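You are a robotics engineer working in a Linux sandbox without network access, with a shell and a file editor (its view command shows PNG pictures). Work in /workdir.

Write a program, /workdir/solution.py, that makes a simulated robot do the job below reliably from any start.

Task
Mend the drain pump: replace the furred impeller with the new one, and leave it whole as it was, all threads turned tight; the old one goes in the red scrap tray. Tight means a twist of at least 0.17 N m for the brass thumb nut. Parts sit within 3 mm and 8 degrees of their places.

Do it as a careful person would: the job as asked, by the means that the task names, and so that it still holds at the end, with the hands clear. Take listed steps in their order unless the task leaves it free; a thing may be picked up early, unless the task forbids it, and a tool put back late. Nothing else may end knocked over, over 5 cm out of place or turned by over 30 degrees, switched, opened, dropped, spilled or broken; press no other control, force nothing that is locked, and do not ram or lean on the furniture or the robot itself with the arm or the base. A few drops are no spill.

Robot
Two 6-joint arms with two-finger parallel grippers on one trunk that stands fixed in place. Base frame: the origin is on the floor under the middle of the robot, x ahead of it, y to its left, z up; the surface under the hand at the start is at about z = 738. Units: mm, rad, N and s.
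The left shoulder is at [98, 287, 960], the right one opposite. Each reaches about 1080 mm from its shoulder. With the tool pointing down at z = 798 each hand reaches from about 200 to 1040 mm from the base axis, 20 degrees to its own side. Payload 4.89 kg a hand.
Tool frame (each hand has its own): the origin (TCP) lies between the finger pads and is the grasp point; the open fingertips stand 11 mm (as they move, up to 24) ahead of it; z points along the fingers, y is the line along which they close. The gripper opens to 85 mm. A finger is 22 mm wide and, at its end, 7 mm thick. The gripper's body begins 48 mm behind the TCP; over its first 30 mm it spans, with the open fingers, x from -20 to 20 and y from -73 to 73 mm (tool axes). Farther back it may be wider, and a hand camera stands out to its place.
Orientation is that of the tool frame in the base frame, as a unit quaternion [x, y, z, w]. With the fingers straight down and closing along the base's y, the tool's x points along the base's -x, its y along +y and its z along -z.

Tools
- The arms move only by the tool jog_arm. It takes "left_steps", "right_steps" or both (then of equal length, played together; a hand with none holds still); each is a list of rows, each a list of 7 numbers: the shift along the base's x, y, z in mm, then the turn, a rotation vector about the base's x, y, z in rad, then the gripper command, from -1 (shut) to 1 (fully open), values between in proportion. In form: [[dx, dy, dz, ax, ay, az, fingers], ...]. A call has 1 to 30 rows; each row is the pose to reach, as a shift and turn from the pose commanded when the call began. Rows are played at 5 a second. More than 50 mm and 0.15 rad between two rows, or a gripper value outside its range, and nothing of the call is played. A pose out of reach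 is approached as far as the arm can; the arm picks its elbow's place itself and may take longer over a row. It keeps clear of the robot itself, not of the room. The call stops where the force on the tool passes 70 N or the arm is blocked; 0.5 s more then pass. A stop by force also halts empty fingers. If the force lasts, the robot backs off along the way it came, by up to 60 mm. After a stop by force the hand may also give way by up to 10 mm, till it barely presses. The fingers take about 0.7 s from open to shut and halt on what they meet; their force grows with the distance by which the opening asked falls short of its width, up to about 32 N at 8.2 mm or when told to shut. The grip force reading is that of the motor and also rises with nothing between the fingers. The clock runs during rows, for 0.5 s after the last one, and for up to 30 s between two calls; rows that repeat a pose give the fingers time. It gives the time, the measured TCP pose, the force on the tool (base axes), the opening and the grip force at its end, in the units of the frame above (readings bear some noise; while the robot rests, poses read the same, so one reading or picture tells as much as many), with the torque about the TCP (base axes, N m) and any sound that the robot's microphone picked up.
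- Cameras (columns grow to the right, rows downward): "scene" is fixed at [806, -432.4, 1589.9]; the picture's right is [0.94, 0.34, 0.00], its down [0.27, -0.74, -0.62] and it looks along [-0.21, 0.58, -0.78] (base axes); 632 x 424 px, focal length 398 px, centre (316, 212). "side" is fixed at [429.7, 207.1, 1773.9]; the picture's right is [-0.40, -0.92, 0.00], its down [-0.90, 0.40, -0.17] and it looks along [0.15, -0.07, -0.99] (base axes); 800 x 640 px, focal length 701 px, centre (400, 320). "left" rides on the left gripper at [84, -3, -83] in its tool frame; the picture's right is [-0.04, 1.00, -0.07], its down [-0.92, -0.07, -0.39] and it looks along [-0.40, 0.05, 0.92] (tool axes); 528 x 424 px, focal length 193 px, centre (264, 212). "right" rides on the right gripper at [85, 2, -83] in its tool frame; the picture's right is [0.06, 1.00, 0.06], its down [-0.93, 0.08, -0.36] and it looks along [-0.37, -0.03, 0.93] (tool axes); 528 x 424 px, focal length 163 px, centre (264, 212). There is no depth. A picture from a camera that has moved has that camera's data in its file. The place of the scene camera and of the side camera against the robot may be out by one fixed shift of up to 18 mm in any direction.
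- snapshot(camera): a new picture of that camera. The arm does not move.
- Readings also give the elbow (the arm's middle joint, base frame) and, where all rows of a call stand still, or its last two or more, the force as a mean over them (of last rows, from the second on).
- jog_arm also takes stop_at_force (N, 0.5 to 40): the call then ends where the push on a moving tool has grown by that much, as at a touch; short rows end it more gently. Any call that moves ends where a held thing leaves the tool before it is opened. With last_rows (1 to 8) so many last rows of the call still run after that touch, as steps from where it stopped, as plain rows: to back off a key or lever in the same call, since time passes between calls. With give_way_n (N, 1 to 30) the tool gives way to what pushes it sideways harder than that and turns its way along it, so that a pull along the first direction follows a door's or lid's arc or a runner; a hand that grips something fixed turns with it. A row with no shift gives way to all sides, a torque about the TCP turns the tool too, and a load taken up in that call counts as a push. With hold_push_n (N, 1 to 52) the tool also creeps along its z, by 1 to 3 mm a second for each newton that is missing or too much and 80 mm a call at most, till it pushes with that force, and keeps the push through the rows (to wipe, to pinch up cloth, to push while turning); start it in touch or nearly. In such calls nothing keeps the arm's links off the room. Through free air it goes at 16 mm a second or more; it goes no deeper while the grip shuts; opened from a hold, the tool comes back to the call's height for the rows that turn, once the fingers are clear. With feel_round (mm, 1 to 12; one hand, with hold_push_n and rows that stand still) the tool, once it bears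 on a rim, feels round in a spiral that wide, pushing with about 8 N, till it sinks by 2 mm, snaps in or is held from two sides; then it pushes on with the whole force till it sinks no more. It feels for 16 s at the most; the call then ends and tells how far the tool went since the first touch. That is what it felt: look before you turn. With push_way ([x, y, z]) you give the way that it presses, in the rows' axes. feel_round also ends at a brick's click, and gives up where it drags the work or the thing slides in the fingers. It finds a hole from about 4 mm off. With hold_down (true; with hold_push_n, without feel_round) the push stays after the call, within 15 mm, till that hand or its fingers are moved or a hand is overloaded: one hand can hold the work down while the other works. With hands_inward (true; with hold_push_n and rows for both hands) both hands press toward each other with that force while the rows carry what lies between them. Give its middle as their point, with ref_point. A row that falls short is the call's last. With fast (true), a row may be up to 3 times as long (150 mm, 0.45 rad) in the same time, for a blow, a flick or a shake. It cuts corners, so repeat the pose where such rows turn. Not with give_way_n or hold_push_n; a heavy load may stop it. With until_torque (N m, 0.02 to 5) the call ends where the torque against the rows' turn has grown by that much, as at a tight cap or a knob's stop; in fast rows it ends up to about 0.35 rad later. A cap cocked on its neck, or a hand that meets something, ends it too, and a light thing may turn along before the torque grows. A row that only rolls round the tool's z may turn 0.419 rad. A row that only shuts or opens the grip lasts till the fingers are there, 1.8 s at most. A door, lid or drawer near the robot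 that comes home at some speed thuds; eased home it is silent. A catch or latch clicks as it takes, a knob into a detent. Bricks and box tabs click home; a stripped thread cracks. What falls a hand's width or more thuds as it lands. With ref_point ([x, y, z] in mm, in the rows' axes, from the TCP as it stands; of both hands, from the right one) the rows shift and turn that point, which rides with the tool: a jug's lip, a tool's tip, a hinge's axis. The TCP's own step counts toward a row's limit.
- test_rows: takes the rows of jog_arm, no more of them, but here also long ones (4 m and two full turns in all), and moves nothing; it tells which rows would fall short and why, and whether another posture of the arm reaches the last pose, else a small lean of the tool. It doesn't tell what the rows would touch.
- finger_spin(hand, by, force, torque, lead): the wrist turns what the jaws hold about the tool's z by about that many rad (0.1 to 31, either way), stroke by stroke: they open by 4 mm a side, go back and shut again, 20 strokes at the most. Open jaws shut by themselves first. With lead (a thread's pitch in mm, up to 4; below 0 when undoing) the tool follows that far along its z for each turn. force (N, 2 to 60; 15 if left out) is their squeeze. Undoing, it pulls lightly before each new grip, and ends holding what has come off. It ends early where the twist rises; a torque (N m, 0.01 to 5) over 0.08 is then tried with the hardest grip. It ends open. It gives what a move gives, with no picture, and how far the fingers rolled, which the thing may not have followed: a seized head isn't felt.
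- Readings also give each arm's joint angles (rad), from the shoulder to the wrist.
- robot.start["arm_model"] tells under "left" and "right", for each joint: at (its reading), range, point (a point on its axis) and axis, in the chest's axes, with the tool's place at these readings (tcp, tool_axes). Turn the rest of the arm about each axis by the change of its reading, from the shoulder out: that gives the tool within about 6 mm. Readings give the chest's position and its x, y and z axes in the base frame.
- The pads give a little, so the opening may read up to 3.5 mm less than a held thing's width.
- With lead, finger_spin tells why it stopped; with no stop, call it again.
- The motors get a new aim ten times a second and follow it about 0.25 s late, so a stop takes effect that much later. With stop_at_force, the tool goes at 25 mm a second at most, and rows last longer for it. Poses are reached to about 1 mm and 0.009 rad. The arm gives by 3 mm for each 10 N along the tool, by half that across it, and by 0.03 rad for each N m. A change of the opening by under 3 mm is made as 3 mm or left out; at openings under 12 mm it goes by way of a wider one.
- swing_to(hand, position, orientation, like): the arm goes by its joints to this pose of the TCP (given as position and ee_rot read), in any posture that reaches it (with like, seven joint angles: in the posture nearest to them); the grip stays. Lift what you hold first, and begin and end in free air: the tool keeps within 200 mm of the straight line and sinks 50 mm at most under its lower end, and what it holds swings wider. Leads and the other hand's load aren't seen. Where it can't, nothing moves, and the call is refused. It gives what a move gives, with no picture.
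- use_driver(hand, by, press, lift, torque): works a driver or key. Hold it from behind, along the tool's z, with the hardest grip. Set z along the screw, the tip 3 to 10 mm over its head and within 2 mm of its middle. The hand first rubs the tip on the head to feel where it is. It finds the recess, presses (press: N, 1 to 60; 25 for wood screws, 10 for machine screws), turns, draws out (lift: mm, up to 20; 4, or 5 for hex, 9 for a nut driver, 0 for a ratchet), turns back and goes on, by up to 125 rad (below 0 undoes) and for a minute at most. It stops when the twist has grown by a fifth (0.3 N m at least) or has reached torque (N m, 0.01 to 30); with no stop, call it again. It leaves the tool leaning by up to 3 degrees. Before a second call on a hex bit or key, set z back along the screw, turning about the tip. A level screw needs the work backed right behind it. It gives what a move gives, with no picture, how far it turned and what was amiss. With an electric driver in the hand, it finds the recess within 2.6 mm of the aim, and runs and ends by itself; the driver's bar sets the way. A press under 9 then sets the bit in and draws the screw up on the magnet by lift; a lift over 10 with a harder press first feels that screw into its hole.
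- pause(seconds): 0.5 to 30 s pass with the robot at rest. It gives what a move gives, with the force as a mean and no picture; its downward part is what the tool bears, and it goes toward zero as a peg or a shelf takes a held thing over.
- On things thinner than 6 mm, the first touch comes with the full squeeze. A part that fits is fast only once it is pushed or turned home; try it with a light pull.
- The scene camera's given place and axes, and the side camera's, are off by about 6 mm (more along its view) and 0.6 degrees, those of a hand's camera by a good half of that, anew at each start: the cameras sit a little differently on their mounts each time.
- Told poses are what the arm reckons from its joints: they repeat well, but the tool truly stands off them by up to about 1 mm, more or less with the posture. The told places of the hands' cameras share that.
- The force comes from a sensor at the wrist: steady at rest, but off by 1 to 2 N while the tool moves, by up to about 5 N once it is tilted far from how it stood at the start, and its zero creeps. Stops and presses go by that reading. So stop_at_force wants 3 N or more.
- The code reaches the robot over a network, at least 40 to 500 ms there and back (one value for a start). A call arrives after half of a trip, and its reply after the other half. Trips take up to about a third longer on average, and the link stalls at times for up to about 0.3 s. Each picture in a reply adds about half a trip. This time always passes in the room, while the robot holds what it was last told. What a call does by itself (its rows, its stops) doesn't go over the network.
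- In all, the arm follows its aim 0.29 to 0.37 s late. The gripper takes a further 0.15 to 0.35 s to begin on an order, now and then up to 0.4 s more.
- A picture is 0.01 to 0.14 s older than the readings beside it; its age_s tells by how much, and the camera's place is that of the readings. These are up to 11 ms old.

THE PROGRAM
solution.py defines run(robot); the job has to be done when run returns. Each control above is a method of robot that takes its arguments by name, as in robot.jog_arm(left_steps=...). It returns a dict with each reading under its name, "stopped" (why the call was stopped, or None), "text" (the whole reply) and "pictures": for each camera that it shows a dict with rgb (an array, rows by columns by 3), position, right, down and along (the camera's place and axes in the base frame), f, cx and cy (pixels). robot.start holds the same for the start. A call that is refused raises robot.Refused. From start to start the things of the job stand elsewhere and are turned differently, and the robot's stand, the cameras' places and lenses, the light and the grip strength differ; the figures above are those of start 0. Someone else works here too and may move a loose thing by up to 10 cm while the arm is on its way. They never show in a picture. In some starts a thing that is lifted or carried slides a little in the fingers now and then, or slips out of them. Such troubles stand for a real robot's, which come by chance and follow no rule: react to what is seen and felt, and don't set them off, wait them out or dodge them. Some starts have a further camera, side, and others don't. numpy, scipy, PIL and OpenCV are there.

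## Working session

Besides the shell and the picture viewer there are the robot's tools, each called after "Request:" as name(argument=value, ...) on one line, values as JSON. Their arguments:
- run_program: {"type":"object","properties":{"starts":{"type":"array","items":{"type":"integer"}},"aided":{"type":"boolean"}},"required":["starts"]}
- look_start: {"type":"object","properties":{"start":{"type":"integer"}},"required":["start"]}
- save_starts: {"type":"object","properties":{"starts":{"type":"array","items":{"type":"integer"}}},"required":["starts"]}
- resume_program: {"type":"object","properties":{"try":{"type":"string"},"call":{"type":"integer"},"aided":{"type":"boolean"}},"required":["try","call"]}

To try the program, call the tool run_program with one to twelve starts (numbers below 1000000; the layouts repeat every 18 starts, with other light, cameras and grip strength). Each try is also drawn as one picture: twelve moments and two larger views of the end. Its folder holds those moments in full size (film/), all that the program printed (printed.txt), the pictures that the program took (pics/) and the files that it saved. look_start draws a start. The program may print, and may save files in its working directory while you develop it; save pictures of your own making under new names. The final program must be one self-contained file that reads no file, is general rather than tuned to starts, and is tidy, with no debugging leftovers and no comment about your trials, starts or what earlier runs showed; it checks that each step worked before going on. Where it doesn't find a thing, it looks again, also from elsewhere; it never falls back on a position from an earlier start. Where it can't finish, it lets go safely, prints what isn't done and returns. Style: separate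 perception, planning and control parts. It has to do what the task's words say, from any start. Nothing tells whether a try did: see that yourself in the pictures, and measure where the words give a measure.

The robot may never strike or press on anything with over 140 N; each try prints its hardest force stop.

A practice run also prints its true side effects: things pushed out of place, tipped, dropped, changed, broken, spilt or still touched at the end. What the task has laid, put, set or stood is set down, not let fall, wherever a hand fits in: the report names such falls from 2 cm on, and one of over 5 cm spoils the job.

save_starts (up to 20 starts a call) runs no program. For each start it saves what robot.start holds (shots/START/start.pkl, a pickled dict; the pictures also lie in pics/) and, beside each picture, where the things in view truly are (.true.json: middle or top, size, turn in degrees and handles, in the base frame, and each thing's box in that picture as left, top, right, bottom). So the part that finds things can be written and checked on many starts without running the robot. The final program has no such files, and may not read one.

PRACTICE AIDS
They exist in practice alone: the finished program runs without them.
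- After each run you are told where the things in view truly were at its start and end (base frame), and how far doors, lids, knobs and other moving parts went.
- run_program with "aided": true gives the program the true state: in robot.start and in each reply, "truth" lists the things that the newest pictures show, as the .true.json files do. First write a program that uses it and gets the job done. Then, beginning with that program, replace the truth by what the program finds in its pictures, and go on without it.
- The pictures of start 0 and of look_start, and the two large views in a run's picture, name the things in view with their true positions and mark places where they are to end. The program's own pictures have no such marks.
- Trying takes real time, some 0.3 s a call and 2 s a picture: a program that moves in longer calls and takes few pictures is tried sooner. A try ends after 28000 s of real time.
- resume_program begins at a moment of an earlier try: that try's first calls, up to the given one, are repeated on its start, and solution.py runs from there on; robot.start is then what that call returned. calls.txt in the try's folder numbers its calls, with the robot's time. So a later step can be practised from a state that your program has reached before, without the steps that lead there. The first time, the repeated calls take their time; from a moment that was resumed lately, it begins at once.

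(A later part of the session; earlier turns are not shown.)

Request:
run_program(starts=[0,1,2,4,5,7,9,10,12,13,15,17], aided=true)

```text
start 0: the program crashed; ended at 22 s after 17 calls; force stops 0; side effects: none; picture: runs/011_start0/film.png
truly, at the start (base frame, mm): pump motor middle [647.0, 312.0, 803.0], turned -79.0 degrees; pump housing middle [647.0, 313.0, 841.0], turned -79.0 degrees; new impeller middle [577.0, 187.0, 761.0], turned -138.0 degrees; brass thumb nut middle [692.0, 322.0, 854.0], turned -141.0 degrees; brass thumb nut middle [616.0, 347.0, 854.0], turned -78.0 degrees; brass thumb nut middle [632.0, 268.0, 855.0], turned -176.0 degrees; furred impeller middle [647.0, 312.0, 830.0], turned -79.0 degrees; drain scrap top [674.0, -146.0, 753.0], turned -146.0 degrees; red scrap tray middle [674.0, -146.0, 762.0], turned -146.0 degrees
truly, at the end (base frame, mm): pump motor middle [647.0, 312.0, 803.0], turned -79.0 degrees; pump housing middle [647.0, 313.0, 841.0], turned -79.0 degrees; new impeller middle [577.0, 187.0, 761.0], turned -138.0 degrees; brass thumb nut middle [692.0, 322.0, 854.0], turned -141.0 degrees; brass thumb nut middle [616.0, 347.0, 854.0], turned -78.0 degrees; brass thumb nut middle [632.0, 268.0, 855.0], turned -176.0 degrees; furred impeller middle [647.0, 312.0, 830.0], turned -79.0 degrees; drain scrap top [674.0, -146.0, 753.0], turned -146.0 degrees; drain pump work board middle [702.0, 185.0, 743.0], turned -89.0 degrees; drain pump leaflet middle [988.0, 224.0, 870.0], turned -90.0 degrees; yellow t-shirt middle [573.0, -445.0, 769.0], its own corners (two of the hem, then the upper outer ends) [[494.0, -448.0, 739.0], [566.0, -441.0, 739.0], [621.0, -544.0, 739.0], [519.0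, -367.0, 739.0]], the middle of its top edge [656.0, -468.0, 742.0], 21% lying open; folded blue t-shirt middle [511.0, -730.0, 769.0], turned -89.0 degrees; folded white t-shirt middle [522.0, -726.0, 747.0], turned -92.0 degrees
Traceback (most recent call last):
  File "solution.py", line 61, in run
    try: go(robot)
         ~~^^^^^^^
  File "solution.py", line 82, in go
    a.move(at(n,top+40),down(n0),opening=32,hold=1);a.roll(2.6-a.wrist)
                                                    ~~~~~~^^^^^^^^^^^^^
  File "solution.py", line 46, in roll
    return s.jog([[*(d*i/n),0,0,by*i/n,s.grip] for i in range(1,n+1)],**k)
           ~~~~~^^^^^^^^^^^^^^^^^^^^^^^^^^^^^^^^^^^^^^^^^^^^^^^^^^^^^^^^^^
  File "solution.py", line 25, in jog
    s.last=s.r.jog_arm(**{s.side+'_steps':[[float(x) for x in r] for r in rows]},**k)
           ~~~~~~~~~~~^^^^^^^^^^^^^^^^^^^^^^^^^^^^^^^^^^^^^^^^^^^^^^^^^^^^^^^^^^^^^^^
Refused: row 1 steps farther than a row can; nothing moved

start 1: the program crashed; ended at 21 s after 17 calls; force stops 0; side effects: none; picture: runs/011_start1/film.png
truly, at the start (base frame, mm): pump motor middle [661.0, 319.0, 815.0], turned -111.0 degrees; pump housing middle [661.0, 319.0, 856.0], turned -111.0 degrees; new impeller middle [598.0, 87.0, 771.0], turned 31.0 degrees; brass thumb nut middle [706.0, 302.0, 869.0], turned -111.0 degrees; brass thumb nut middle [653.0, 368.0, 870.0], turned 4.0 degrees; brass thumb nut middle [622.0, 289.0, 870.0], turned 24.0 degrees; furred impeller middle [661.0, 319.0, 844.0], turned -111.0 degrees; drain scrap top [623.0, -55.0, 762.0], turned 178.0 degrees; red scrap tray middle [623.0, -55.0, 771.0], turned 178.0 degrees; drain pump work board middle [636.0, 272.0, 752.0], turned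 -84.0 degrees
truly, at the end (base frame, mm): pump motor middle [661.0, 319.0, 815.0], turned -111.0 degrees; pump housing middle [661.0, 319.0, 856.0], turned -111.0 degrees; new impeller middle [598.0, 87.0, 771.0], turned 31.0 degrees; brass thumb nut middle [706.0, 302.0, 869.0], turned -111.0 degrees; brass thumb nut middle [653.0, 368.0, 870.0], turned 4.0 degrees; brass thumb nut middle [622.0, 289.0, 870.0], turned 24.0 degrees; furred impeller middle [661.0, 319.0, 844.0], turned -111.0 degrees; drain scrap top [623.0, -55.0, 762.0], turned 178.0 degrees; drain pump work board middle [636.0, 272.0, 752.0], turned -84.0 degrees; drain pump leaflet middle [909.0, 325.0, 879.0], turned -85.0 degrees; yellow t-shirt middle [583.0, -356.0, 778.0], its own corners (two of the hem, then the upper outer ends) [[505.0, -369.0, 748.0], [576.0, -353.0, 748.0], [643.0, -448.0, 748.0], [520.0, -286.0, 748.0]], the middle of its top edge [669.0, -368.0, 752.0], 21% lying open; folded blue t-shirt middle [558.0, -647.0, 778.0], turned -82.0 degrees; folded white t-shirt middle [568.0, -641.0, 757.0], turned -85.0 degrees; red scrap tray middle [623.0, -55.0, 771.0], turned 178.0 degrees
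Traceback (most recent call last):
  File "solution.py", line 61, in run
    try: go(robot)
         ~~^^^^^^^
  File "solution.py", line 82, in go
    a.move(at(n,top+40),down(n0),opening=32,hold=1);a.roll(2.6-a.wrist)
                                                    ~~~~~~^^^^^^^^^^^^^
  File "solution.py", line 46, in roll
    return s.jog([[*(d*i/n),0,0,by*i/n,s.grip] for i in range(1,n+1)],**k)
           ~~~~~^^^^^^^^^^^^^^^^^^^^^^^^^^^^^^^^^^^^^^^^^^^^^^^^^^^^^^^^^^
  File "solution.py", line 25, in jog
    s.last=s.r.jog_arm(**{s.side+'_steps':[[float(x) for x in r] for r in rows]},**k)
           ~~~~~~~~~~~^^^^^^^^^^^^^^^^^^^^^^^^^^^^^^^^^^^^^^^^^^^^^^^^^^^^^^^^^^^^^^^
Refused: row 1 steps farther than a row can; nothing moved

start 2: the program crashed; ended at 27 s after 17 calls; force stops 0; side effects: none; picture: runs/011_start2/film.png
truly, at the start (base frame, mm): pump motor middle [702.0, -46.0, 815.0], turned -67.0 degrees; pump housing middle [702.0, -46.0, 853.0], turned -67.0 degrees; new impeller middle [598.0, -69.0, 772.0], turned -26.0 degrees; brass thumb nut middle [746.0, -28.0, 867.0], turned -131.0 degrees; brass thumb nut middle [664.0, -18.0, 867.0], turned -37.0 degrees; brass thumb nut middle [697.0, -93.0, 868.0], turned -31.0 degrees; furred impeller middle [702.0, -46.0, 842.0], turned -67.0 degrees; drain scrap top [618.0, -312.0, 764.0], turned 158.0 degrees; drain pump work board middle [702.0, 7.0, 754.0], turned -97.0 degrees; red scrap tray middle [618.0, -312.0, 773.0], turned 158.0 degrees
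truly, at the end (base frame, mm): pump motor middle [702.0, -46.0, 815.0], turned -67.0 degrees; pump housing middle [702.0, -46.0, 853.0], turned -67.0 degrees; new impeller middle [598.0, -69.0, 772.0], turned -26.0 degrees; brass thumb nut middle [746.0, -28.0, 867.0], turned -131.0 degrees; brass thumb nut middle [664.0, -18.0, 867.0], turned -37.0 degrees; brass thumb nut middle [697.0, -93.0, 868.0], turned -31.0 degrees; furred impeller middle [702.0, -46.0, 842.0], turned -67.0 degrees; drain scrap top [618.0, -312.0, 764.0], turned 158.0 degrees; drain pump work board middle [702.0, 7.0, 754.0], turned -97.0 degrees; drain pump leaflet middle [980.0, -80.0, 881.0], turned -98.0 degrees; red scrap tray middle [618.0, -312.0, 773.0], turned 158.0 degrees; yellow t-shirt middle [480.0, -652.0, 780.0], its own corners (two of the hem, then the upper outer ends) [[401.0, -644.0, 750.0], [474.0, -647.0, 750.0], [514.0, -756.0, 749.0], [437.0, -567.0, 749.0]], the middle of its top edge [559.0, -686.0, 753.0], 21% lying open
Traceback (most recent call last):
  File "solution.py", line 61, in run
    try: go(robot)
         ~~^^^^^^^
  File "solution.py", line 82, in go
    a.move(at(n,top+40),down(n0),opening=32,hold=1);a.roll(2.6-a.wrist)
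                                                    ~~~~~~^^^^^^^^^^^^^
  File "solution.py", line 46, in roll
    return s.jog([[*(d*i/n),0,0,by*i/n,s.grip] for i in range(1,n+1)],**k)
           ~~~~~^^^^^^^^^^^^^^^^^^^^^^^^^^^^^^^^^^^^^^^^^^^^^^^^^^^^^^^^^^
  File "solution.py", line 25, in jog
    s.last=s.r.jog_arm(**{s.side+'_steps':[[float(x) for x in r] for r in rows]},**k)
           ~~~~~~~~~~~^^^^^^^^^^^^^^^^^^^^^^^^^^^^^^^^^^^^^^^^^^^^^^^^^^^^^^^^^^^^^^^
Refused: row 1 steps farther than a row can; nothing moved

start 4: the program crashed; ended at 31 s after 17 calls; force stops 0; side effects: none; picture: runs/011_start4/film.png
truly, at the start (base frame, mm): pump motor middle [748.0, -5.0, 801.0], turned -97.0 degrees; pump housing middle [748.0, -5.0, 841.0], turned -97.0 degrees; new impeller middle [571.0, 44.0, 752.0], turned -136.0 degrees; brass thumb nut middle [797.0, -11.0, 855.0], turned -97.0 degrees; brass thumb nut middle [728.0, 40.0, 855.0], turned -97.0 degrees; brass thumb nut middle [718.0, -45.0, 855.0], turned -97.0 degrees; furred impeller middle [748.0, -5.0, 829.0], turned -97.0 degrees; drain scrap top [680.0, -172.0, 747.0], turned -40.0 degrees; red scrap tray middle [680.0, -172.0, 756.0], turned -40.0 degrees
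truly, at the end (base frame, mm): pump motor middle [748.0, -5.0, 801.0], turned -97.0 degrees; pump housing middle [748.0, -5.0, 841.0], turned -97.0 degrees; new impeller middle [571.0, 44.0, 752.0], turned -136.0 degrees; brass thumb nut middle [797.0, -11.0, 855.0], turned -97.0 degrees; brass thumb nut middle [728.0, 40.0, 855.0], turned -97.0 degrees; brass thumb nut middle [718.0, -45.0, 855.0], turned -97.0 degrees; furred impeller middle [748.0, -5.0, 829.0], turned -97.0 degrees; drain scrap top [680.0, -172.0, 747.0], turned -40.0 degrees; drain pump work board middle [734.0, 25.0, 737.0], turned -94.0 degrees; drain pump leaflet middle [1002.0, -14.0, 864.0], turned -94.0 degrees; red scrap tray middle [680.0, -172.0, 756.0], turned -40.0 degrees; yellow t-shirt middle [551.0, -623.0, 763.0], its own corners (two of the hem, then the upper outer ends) [[472.0, -622.0, 732.0], [545.0, -619.0, 732.0], [593.0, -725.0, 732.0], [503.0, -542.0, 732.0]], the middle of its top edge [633.0, -652.0, 736.0], 21% lying open
Traceback (most recent call last):
  File "solution.py", line 61, in run
    try: go(robot)
         ~~^^^^^^^
  File "solution.py", line 82, in go
    a.move(at(n,top+40),down(n0),opening=32,hold=1);a.roll(2.6-a.wrist)
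                                                    ~~~~~~^^^^^^^^^^^^^
  File "solution.py", line 46, in roll
    return s.jog([[*(d*i/n),0,0,by*i/n,s.grip] for i in range(1,n+1)],**k)
           ~~~~~^^^^^^^^^^^^^^^^^^^^^^^^^^^^^^^^^^^^^^^^^^^^^^^^^^^^^^^^^^
  File "solution.py", line 25, in jog
    s.last=s.r.jog_arm(**{s.side+'_steps':[[float(x) for x in r] for r in rows]},**k)
           ~~~~~~~~~~~^^^^^^^^^^^^^^^^^^^^^^^^^^^^^^^^^^^^^^^^^^^^^^^^^^^^^^^^^^^^^^^
Refused: row 1 steps farther than a row can; nothing moved

start 5: the program crashed; ended at 26 s after 17 calls; force stops 0; side effects: none; picture: runs/011_start5/film.png
truly, at the start (base frame, mm): pump motor middle [713.0, 88.0, 803.0], turned -85.0 degrees; pump housing middle [713.0, 88.0, 842.0], turned -85.0 degrees; new impeller middle [601.0, 82.0, 759.0], turned -56.0 degrees; brass thumb nut middle [761.0, 92.0, 856.0], turned 34.0 degrees; brass thumb nut middle [685.0, 127.0, 855.0], turned -85.0 degrees; brass thumb nut middle [693.0, 44.0, 856.0], turned -139.0 degrees; furred impeller middle [713.0, 88.0, 830.0], turned -85.0 degrees; drain scrap top [762.0, -94.0, 750.0], turned 154.0 degrees; red scrap tray middle [762.0, -94.0, 759.0], turned 154.0 degrees; drain pump work board middle [744.0, 97.0, 740.0], turned -77.0 degrees
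truly, at the end (base frame, mm): pump motor middle [713.0, 88.0, 803.0], turned -85.0 degrees; pump housing middle [713.0, 88.0, 842.0], turned -85.0 degrees; new impeller middle [601.0, 82.0, 759.0], turned -56.0 degrees; brass thumb nut middle [761.0, 92.0, 856.0], turned 34.0 degrees; brass thumb nut middle [685.0, 127.0, 855.0], turned -85.0 degrees; brass thumb nut middle [693.0, 44.0, 856.0], turned -139.0 degrees; furred impeller middle [713.0, 88.0, 830.0], turned -85.0 degrees; drain scrap top [762.0, -94.0, 750.0], turned 154.0 degrees; drain pump work board middle [744.0, 97.0, 740.0], turned -77.0 degrees; red scrap tray middle [762.0, -94.0, 759.0], turned 154.0 degrees; drain pump leaflet middle [1017.0, 147.0, 867.0], turned -76.0 degrees; yellow t-shirt middle [760.0, -567.0, 766.0], its own corners (two of the hem, then the upper outer ends) [[684.0, -589.0, 736.0], [753.0, -565.0, 736.0], [830.0, -653.0, 736.0], [690.0, -504.0, 736.0]], the middle of its top edge [847.0, -571.0, 739.0], 21% lying open
Traceback (most recent call last):
  File "solution.py", line 61, in run
    try: go(robot)
         ~~^^^^^^^
  File "solution.py", line 82, in go
    a.move(at(n,top+40),down(n0),opening=32,hold=1);a.roll(2.6-a.wrist)
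                                                    ~~~~~~^^^^^^^^^^^^^
  File "solution.py", line 46, in roll
    return s.jog([[*(d*i/n),0,0,by*i/n,s.grip] for i in range(1,n+1)],**k)
           ~~~~~^^^^^^^^^^^^^^^^^^^^^^^^^^^^^^^^^^^^^^^^^^^^^^^^^^^^^^^^^^
  File "solution.py", line 25, in jog
    s.last=s.r.jog_arm(**{s.side+'_steps':[[float(x) for x in r] for r in rows]},**k)
           ~~~~~~~~~~~^^^^^^^^^^^^^^^^^^^^^^^^^^^^^^^^^^^^^^^^^^^^^^^^^^^^^^^^^^^^^^^
Refused: row 1 steps farther than a row can; nothing moved

start 7: the program crashed; ended at 29 s after 17 calls; force stops 0; side effects: none; picture: runs/011_start7/film.png
truly, at the start (base frame, mm): pump motor middle [702.0, 347.0, 808.0], turned -54.0 degrees; pump housing middle [702.0, 347.0, 847.0], turned -54.0 degrees; new impeller middle [578.0, 230.0, 765.0], turned 42.0 degrees; brass thumb nut middle [740.0, 375.0, 861.0], turned -127.0 degrees; brass thumb nut middle [658.0, 366.0, 861.0], turned 115.0 degrees; brass thumb nut middle [707.0, 300.0, 862.0], turned 158.0 degrees; furred impeller middle [702.0, 347.0, 836.0], turned -54.0 degrees; drain scrap top [688.0, -85.0, 757.0], turned 141.0 degrees; red scrap tray middle [688.0, -85.0, 766.0], turned 141.0 degrees
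truly, at the end (base frame, mm): pump motor middle [702.0, 347.0, 808.0], turned -54.0 degrees; pump housing middle [702.0, 347.0, 847.0], turned -54.0 degrees; new impeller middle [578.0, 230.0, 765.0], turned 42.0 degrees; brass thumb nut middle [740.0, 375.0, 861.0], turned -127.0 degrees; brass thumb nut middle [658.0, 366.0, 861.0], turned 115.0 degrees; brass thumb nut middle [707.0, 300.0, 862.0], turned 158.0 degrees; furred impeller middle [702.0, 347.0, 836.0], turned -54.0 degrees; drain scrap top [688.0, -85.0, 757.0], turned 141.0 degrees; drain pump work board middle [712.0, 253.0, 747.0], turned -89.0 degrees; drain pump leaflet middle [1001.0, 237.0, 873.0], turned -91.0 degrees; yellow t-shirt middle [610.0, -435.0, 772.0], its own corners (two of the hem, then the upper outer ends) [[531.0, -441.0, 742.0], [603.0, -431.0, 742.0], [661.0, -532.0, 742.0], [554.0, -359.0, 742.0]], the middle of its top edge [694.0, -456.0, 746.0], 21% lying open; folded blue t-shirt middle [556.0, -722.0, 772.0], turned -88.0 degrees; folded white t-shirt middle [566.0, -717.0, 751.0], turned -90.0 degrees
Traceback (most recent call last):
  File "solution.py", line 61, in run
    try: go(robot)
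         ~~^^^^^^^
  File "solution.py", line 82, in go
    a.move(at(n,top+40),down(n0),opening=32,hold=1);a.roll(2.6-a.wrist)
                                                    ~~~~~~^^^^^^^^^^^^^
  File "solution.py", line 46, in roll
    return s.jog([[*(d*i/n),0,0,by*i/n,s.grip] for i in range(1,n+1)],**k)
           ~~~~~^^^^^^^^^^^^^^^^^^^^^^^^^^^^^^^^^^^^^^^^^^^^^^^^^^^^^^^^^^
  File "solution.py", line 25, in jog
    s.last=s.r.jog_arm(**{s.side+'_steps':[[float(x) for x in r] for r in rows]},**k)
           ~~~~~~~~~~~^^^^^^^^^^^^^^^^^^^^^^^^^^^^^^^^^^^^^^^^^^^^^^^^^^^^^^^^^^^^^^^
Refused: row 1 steps farther than a row can; nothing moved

start 9: the program crashed; ended at 26 s after 17 calls; force stops 0; side effects: none; picture: runs/011_start9/film.png
truly, at the start (base frame, mm): pump motor middle [769.0, 114.0, 813.0], turned -111.0 degrees; pump housing middle [770.0, 114.0, 852.0], turned -111.0 degrees; new impeller middle [620.0, -5.0, 766.0], turned -145.0 degrees; brass thumb nut middle [814.0, 97.0, 866.0], turned -170.0 degrees; brass thumb nut middle [762.0, 161.0, 865.0], turned -111.0 degrees; brass thumb nut middle [733.0, 84.0, 866.0], turned -12.0 degrees; furred impeller middle [769.0, 114.0, 841.0], turned -111.0 degrees; drain scrap top [818.0, -132.0, 762.0], turned -86.0 degrees; red scrap tray middle [818.0, -132.0, 771.0], turned -86.0 degrees
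truly, at the end (base frame, mm): pump motor middle [769.0, 114.0, 813.0], turned -111.0 degrees; pump housing middle [770.0, 114.0, 852.0], turned -111.0 degrees; new impeller middle [620.0, -5.0, 766.0], turned -145.0 degrees; brass thumb nut middle [814.0, 97.0, 866.0], turned -170.0 degrees; brass thumb nut middle [762.0, 161.0, 865.0], turned -111.0 degrees; brass thumb nut middle [733.0, 84.0, 866.0], turned -12.0 degrees; furred impeller middle [769.0, 114.0, 841.0], turned -111.0 degrees; drain scrap top [818.0, -132.0, 762.0], turned -86.0 degrees; drain pump work board middle [780.0, 57.0, 752.0], turned -82.0 degrees; drain pump leaflet middle [1046.0, 96.0, 879.0], turned -82.0 degrees; red scrap tray middle [818.0, -132.0, 771.0], turned -86.0 degrees; yellow t-shirt middle [746.0, -616.0, 778.0], its own corners (two of the hem, then the upper outer ends) [[669.0, -632.0, 748.0], [739.0, -613.0, 747.0], [809.0, -706.0, 747.0], [681.0, -548.0, 747.0]], the middle of its top edge [832.0, -626.0, 751.0], 21% lying open
Traceback (most recent call last):
  File "solution.py", line 61, in run
    try: go(robot)
         ~~^^^^^^^
  File "solution.py", line 82, in go
    a.move(at(n,top+40),down(n0),opening=32,hold=1);a.roll(2.6-a.wrist)
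                                                    ~~~~~~^^^^^^^^^^^^^
  File "solution.py", line 46, in roll
    return s.jog([[*(d*i/n),0,0,by*i/n,s.grip] for i in range(1,n+1)],**k)
           ~~~~~^^^^^^^^^^^^^^^^^^^^^^^^^^^^^^^^^^^^^^^^^^^^^^^^^^^^^^^^^^
  File "solution.py", line 25, in jog
    s.last=s.r.jog_arm(**{s.side+'_steps':[[float(x) for x in r] for r in rows]},**k)
           ~~~~~~~~~~~^^^^^^^^^^^^^^^^^^^^^^^^^^^^^^^^^^^^^^^^^^^^^^^^^^^^^^^^^^^^^^^
Refused: row 1 steps farther than a row can; nothing moved

start 10: the program crashed; ended at 23 s after 17 calls; force stops 0; side effects: none; picture: runs/011_start10/film.png
truly, at the start (base frame, mm): pump motor middle [650.0, 99.0, 812.0], turned -65.0 degrees; pump housing middle [650.0, 99.0, 849.0], turned -65.0 degrees; new impeller middle [600.0, -109.0, 770.0], turned -60.0 degrees; brass thumb nut middle [692.0, 119.0, 862.0], turned -65.0 degrees; brass thumb nut middle [612.0, 126.0, 862.0], turned 47.0 degrees; brass thumb nut middle [646.0, 53.0, 862.0], turned -65.0 degrees; furred impeller middle [650.0, 99.0, 838.0], turned -65.0 degrees; drain scrap top [593.0, -233.0, 761.0], turned 45.0 degrees; red scrap tray middle [593.0, -233.0, 770.0], turned 45.0 degrees; drain pump work board middle [644.0, 85.0, 751.0], turned -89.0 degrees
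truly, at the end (base frame, mm): pump motor middle [650.0, 99.0, 812.0], turned -65.0 degrees; pump housing middle [650.0, 99.0, 849.0], turned -65.0 degrees; new impeller middle [600.0, -109.0, 770.0], turned -60.0 degrees; brass thumb nut middle [692.0, 119.0, 862.0], turned -65.0 degrees; brass thumb nut middle [612.0, 126.0, 862.0], turned 47.0 degrees; brass thumb nut middle [646.0, 53.0, 862.0], turned -65.0 degrees; furred impeller middle [650.0, 99.0, 838.0], turned -65.0 degrees; drain scrap top [593.0, -233.0, 761.0], turned 45.0 degrees; drain pump work board middle [644.0, 85.0, 751.0], turned -89.0 degrees; drain pump leaflet middle [913.0, 89.0, 878.0], turned -89.0 degrees; yellow t-shirt middle [522.0, -578.0, 777.0], its own corners (two of the hem, then the upper outer ends) [[443.0, -583.0, 747.0], [515.0, -574.0, 747.0], [573.0, -675.0, 747.0], [466.0, -502.0, 747.0]], the middle of its top edge [606.0, -599.0, 750.0], 21% lying open; red scrap tray middle [593.0, -233.0, 770.0], turned 45.0 degrees
Traceback (most recent call last):
  File "solution.py", line 61, in run
    try: go(robot)
         ~~^^^^^^^
  File "solution.py", line 82, in go
    a.move(at(n,top+40),down(n0),opening=32,hold=1);a.roll(2.6-a.wrist)
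                                                    ~~~~~~^^^^^^^^^^^^^
  File "solution.py", line 46, in roll
    return s.jog([[*(d*i/n),0,0,by*i/n,s.grip] for i in range(1,n+1)],**k)
           ~~~~~^^^^^^^^^^^^^^^^^^^^^^^^^^^^^^^^^^^^^^^^^^^^^^^^^^^^^^^^^^
  File "solution.py", line 25, in jog
    s.last=s.r.jog_arm(**{s.side+'_steps':[[float(x) for x in r] for r in rows]},**k)
           ~~~~~~~~~~~^^^^^^^^^^^^^^^^^^^^^^^^^^^^^^^^^^^^^^^^^^^^^^^^^^^^^^^^^^^^^^^
Refused: row 1 steps farther than a row can; nothing moved

start 12: the program crashed; ended at 24 s after 17 calls; force stops 0; side effects: none; picture: runs/011_start12/film.png
truly, at the start (base frame, mm): pump motor middle [740.0, 179.0, 804.0], turned -114.0 degrees; pump housing middle [740.0, 179.0, 843.0], turned -114.0 degrees; new impeller middle [666.0, -108.0, 760.0], turned 69.0 degrees; brass thumb nut middle [784.0, 159.0, 856.0], turned -114.0 degrees; brass thumb nut middle [735.0, 228.0, 856.0], turned -114.0 degrees; brass thumb nut middle [701.0, 151.0, 857.0], turned 97.0 degrees; furred impeller middle [740.0, 179.0, 831.0], turned -114.0 degrees; drain scrap top [664.0, -223.0, 751.0], turned 70.0 degrees; red scrap tray middle [664.0, -223.0, 760.0], turned 70.0 degrees; drain pump work board middle [731.0, 86.0, 741.0], turned -94.0 degrees
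truly, at the end (base frame, mm): pump motor middle [740.0, 179.0, 804.0], turned -114.0 degrees; pump housing middle [740.0, 179.0, 843.0], turned -114.0 degrees; new impeller middle [666.0, -108.0, 760.0], turned 69.0 degrees; brass thumb nut middle [784.0, 159.0, 856.0], turned -114.0 degrees; brass thumb nut middle [735.0, 228.0, 856.0], turned -114.0 degrees; brass thumb nut middle [701.0, 151.0, 857.0], turned 97.0 degrees; furred impeller middle [740.0, 179.0, 831.0], turned -114.0 degrees; drain scrap top [664.0, -223.0, 751.0], turned 70.0 degrees; drain pump work board middle [731.0, 86.0, 741.0], turned -94.0 degrees; drain pump leaflet middle [1017.0, 95.0, 868.0], turned -96.0 degrees; yellow t-shirt middle [553.0, -533.0, 767.0], its own corners (two of the hem, then the upper outer ends) [[473.0, -531.0, 737.0], [546.0, -529.0, 737.0], [593.0, -636.0, 737.0], [505.0, -452.0, 737.0]], the middle of its top edge [634.0, -563.0, 740.0], 21% lying open; red scrap tray middle [664.0, -223.0, 760.0], turned 70.0 degrees
Traceback (most recent call last):
  File "solution.py", line 61, in run
    try: go(robot)
         ~~^^^^^^^
  File "solution.py", line 82, in go
    a.move(at(n,top+40),down(n0),opening=32,hold=1);a.roll(2.6-a.wrist)
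                                                    ~~~~~~^^^^^^^^^^^^^
  File "solution.py", line 46, in roll
    return s.jog([[*(d*i/n),0,0,by*i/n,s.grip] for i in range(1,n+1)],**k)
           ~~~~~^^^^^^^^^^^^^^^^^^^^^^^^^^^^^^^^^^^^^^^^^^^^^^^^^^^^^^^^^^
  File "solution.py", line 25, in jog
    s.last=s.r.jog_arm(**{s.side+'_steps':[[float(x) for x in r] for r in rows]},**k)
           ~~~~~~~~~~~^^^^^^^^^^^^^^^^^^^^^^^^^^^^^^^^^^^^^^^^^^^^^^^^^^^^^^^^^^^^^^^
Refused: row 1 steps farther than a row can; nothing moved

start 13: the program crashed; ended at 23 s after 17 calls; force stops 0; side effects: none; picture: runs/011_start13/film.png
truly, at the start (base frame, mm): pump motor middle [689.0, 284.0, 818.0], turned -66.0 degrees; pump housing middle [689.0, 284.0, 858.0], turned -66.0 degrees; new impeller middle [556.0, 237.0, 773.0], turned -161.0 degrees; brass thumb nut middle [735.0, 305.0, 872.0], turned -66.0 degrees; brass thumb nut middle [649.0, 314.0, 872.0], turned -66.0 degrees; brass thumb nut middle [684.0, 235.0, 873.0], turned 170.0 degrees; furred impeller middle [689.0, 284.0, 847.0], turned -66.0 degrees; drain scrap top [723.0, -96.0, 764.0], turned -138.0 degrees; red scrap tray middle [723.0, -96.0, 773.0], turned -138.0 degrees; drain pump work board middle [689.0, 228.0, 754.0], turned -81.0 degrees
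truly, at the end (base frame, mm): pump motor middle [689.0, 284.0, 818.0], turned -66.0 degrees; pump housing middle [689.0, 284.0, 858.0], turned -66.0 degrees; new impeller middle [556.0, 237.0, 773.0], turned -161.0 degrees; brass thumb nut middle [735.0, 305.0, 872.0], turned -66.0 degrees; brass thumb nut middle [649.0, 314.0, 872.0], turned -66.0 degrees; brass thumb nut middle [684.0, 235.0, 873.0], turned 170.0 degrees; furred impeller middle [689.0, 284.0, 847.0], turned -66.0 degrees; drain scrap top [723.0, -96.0, 764.0], turned -138.0 degrees; drain pump work board middle [689.0, 228.0, 754.0], turned -81.0 degrees; drain pump leaflet middle [963.0, 370.0, 881.0], turned -81.0 degrees; yellow t-shirt middle [698.0, -350.0, 780.0], its own corners (two of the hem, then the upper outer ends) [[621.0, -370.0, 750.0], [690.0, -348.0, 749.0], [765.0, -438.0, 749.0], [629.0, -286.0, 749.0]], the middle of its top edge [784.0, -356.0, 753.0], 21% lying open; folded blue t-shirt middle [696.0, -642.0, 779.0], turned -78.0 degrees; folded white t-shirt middle [705.0, -636.0, 758.0], turned -80.0 degrees; red scrap tray middle [723.0, -96.0, 773.0], turned -138.0 degrees
Traceback (most recent call last):
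  File "solution.py", line 61, in run
    try: go(robot)
         ~~^^^^^^^
  File "solution.py", line 82, in go
    a.move(at(n,top+40),down(n0),opening=32,hold=1);a.roll(2.6-a.wrist)
                                                    ~~~~~~^^^^^^^^^^^^^
  File "solution.py", line 46, in roll
    return s.jog([[*(d*i/n),0,0,by*i/n,s.grip] for i in range(1,n+1)],**k)
           ~~~~~^^^^^^^^^^^^^^^^^^^^^^^^^^^^^^^^^^^^^^^^^^^^^^^^^^^^^^^^^^
  File "solution.py", line 25, in jog
    s.last=s.r.jog_arm(**{s.side+'_steps':[[float(x) for x in r] for r in rows]},**k)
           ~~~~~~~~~~~^^^^^^^^^^^^^^^^^^^^^^^^^^^^^^^^^^^^^^^^^^^^^^^^^^^^^^^^^^^^^^^
Refused: row 1 steps farther than a row can; nothing moved

start 15: the program crashed; ended at 23 s after 17 calls; force stops 0; side effects: none; picture: runs/011_start15/film.png
truly, at the start (base frame, mm): pump motor middle [657.0, 285.0, 816.0], turned -62.0 degrees; pump housing middle [657.0, 285.0, 854.0], turned -62.0 degrees; new impeller middle [658.0, 28.0, 773.0], turned 80.0 degrees; brass thumb nut middle [698.0, 307.0, 868.0], turned 9.0 degrees; brass thumb nut middle [617.0, 310.0, 867.0], turned 50.0 degrees; brass thumb nut middle [655.0, 238.0, 867.0], turned 43.0 degrees; furred impeller middle [657.0, 285.0, 843.0], turned -62.0 degrees; drain scrap top [767.0, -80.0, 765.0], turned -113.0 degrees; red scrap tray middle [767.0, -80.0, 774.0], turned -113.0 degrees; drain pump work board middle [713.0, 162.0, 755.0], turned -82.0 degrees
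truly, at the end (base frame, mm): pump motor middle [657.0, 285.0, 816.0], turned -62.0 degrees; pump housing middle [657.0, 285.0, 854.0], turned -62.0 degrees; new impeller middle [658.0, 28.0, 773.0], turned 80.0 degrees; brass thumb nut middle [698.0, 307.0, 868.0], turned 9.0 degrees; brass thumb nut middle [617.0, 310.0, 867.0], turned 50.0 degrees; brass thumb nut middle [655.0, 238.0, 867.0], turned 43.0 degrees; furred impeller middle [657.0, 285.0, 843.0], turned -62.0 degrees; drain scrap top [767.0, -80.0, 765.0], turned -113.0 degrees; drain pump work board middle [713.0, 162.0, 755.0], turned -82.0 degrees; yellow t-shirt middle [673.0, -522.0, 781.0], its own corners (two of the hem, then the upper outer ends) [[595.0, -535.0, 751.0], [665.0, -519.0, 751.0], [732.0, -615.0, 750.0], [610.0, -452.0, 750.0]], the middle of its top edge [758.0, -535.0, 754.0], 21% lying open; drain pump leaflet middle [998.0, 255.0, 882.0], turned -83.0 degrees
Traceback (most recent call last):
  File "solution.py", line 61, in run
    try: go(robot)
         ~~^^^^^^^
  File "solution.py", line 82, in go
    a.move(at(n,top+40),down(n0),opening=32,hold=1);a.roll(2.6-a.wrist)
                                                    ~~~~~~^^^^^^^^^^^^^
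  File "solution.py", line 46, in roll
    return s.jog([[*(d*i/n),0,0,by*i/n,s.grip] for i in range(1,n+1)],**k)
           ~~~~~^^^^^^^^^^^^^^^^^^^^^^^^^^^^^^^^^^^^^^^^^^^^^^^^^^^^^^^^^^
  File "solution.py", line 25, in jog
    s.last=s.r.jog_arm(**{s.side+'_steps':[[float(x) for x in r] for r in rows]},**k)
           ~~~~~~~~~~~^^^^^^^^^^^^^^^^^^^^^^^^^^^^^^^^^^^^^^^^^^^^^^^^^^^^^^^^^^^^^^^
Refused: row 1 steps farther than a row can; nothing moved

start 17: the program crashed; ended at 23 s after 17 calls; force stops 0; side effects: none; picture: runs/011_start17/film.png
truly, at the start (base frame, mm): pump motor middle [717.0, 39.0, 811.0], turned -83.0 degrees; pump housing middle [717.0, 39.0, 849.0], turned -83.0 degrees; new impeller middle [616.0, -198.0, 768.0], turned 172.0 degrees; brass thumb nut middle [764.0, 45.0, 862.0], turned -83.0 degrees; brass thumb nut middle [688.0, 76.0, 862.0], turned -83.0 degrees; brass thumb nut middle [699.0, -5.0, 863.0], turned 92.0 degrees; furred impeller middle [717.0, 39.0, 838.0], turned -83.0 degrees; drain scrap top [660.0, -311.0, 759.0], turned 137.0 degrees; red scrap tray middle [660.0, -311.0, 768.0], turned 137.0 degrees; drain pump work board middle [750.0, -6.0, 750.0], turned -103.0 degrees; yellow t-shirt middle [466.0, -635.0, 776.0], its own corners (two of the hem, then the upper outer ends) [[388.0, -621.0, 745.0], [461.0, -629.0, 745.0], [491.0, -742.0, 745.0], [431.0, -547.0, 745.0]], the middle of its top edge [542.0, -676.0, 749.0], 21% lying open
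truly, at the end (base frame, mm): pump motor middle [717.0, 39.0, 811.0], turned -83.0 degrees; pump housing middle [717.0, 39.0, 849.0], turned -83.0 degrees; new impeller middle [616.0, -198.0, 768.0], turned 172.0 degrees; brass thumb nut middle [764.0, 45.0, 862.0], turned -83.0 degrees; brass thumb nut middle [688.0, 76.0, 862.0], turned -83.0 degrees; brass thumb nut middle [699.0, -5.0, 863.0], turned 92.0 degrees; furred impeller middle [717.0, 39.0, 838.0], turned -83.0 degrees; drain scrap top [660.0, -311.0, 759.0], turned 137.0 degrees; drain pump work board middle [750.0, -6.0, 750.0], turned -103.0 degrees; drain pump leaflet middle [1017.0, -84.0, 877.0], turned -104.0 degrees; yellow t-shirt middle [466.0, -635.0, 776.0], its own corners (two of the hem, then the upper outer ends) [[388.0, -621.0, 745.0], [461.0, -629.0, 745.0], [491.0, -742.0, 745.0], [431.0, -547.0, 745.0]], the middle of its top edge [542.0, -676.0, 749.0], 21% lying open; red scrap tray middle [660.0, -311.0, 768.0], turned 137.0 degrees
Traceback (most recent call last):
  File "solution.py", line 61, in run
    try: go(robot)
         ~~^^^^^^^
  File "solution.py", line 82, in go
    a.move(at(n,top+40),down(n0),opening=32,hold=1);a.roll(2.6-a.wrist)
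                                                    ~~~~~~^^^^^^^^^^^^^
  File "solution.py", line 46, in roll
    return s.jog([[*(d*i/n),0,0,by*i/n,s.grip] for i in range(1,n+1)],**k)
           ~~~~~^^^^^^^^^^^^^^^^^^^^^^^^^^^^^^^^^^^^^^^^^^^^^^^^^^^^^^^^^^
  File "solution.py", line 25, in jog
    s.last=s.r.jog_arm(**{s.side+'_steps':[[float(x) for x in r] for r in rows]},**k)
           ~~~~~~~~~~~^^^^^^^^^^^^^^^^^^^^^^^^^^^^^^^^^^^^^^^^^^^^^^^^^^^^^^^^^^^^^^^
Refused: row 1 steps farther than a row can; nothing moved
```

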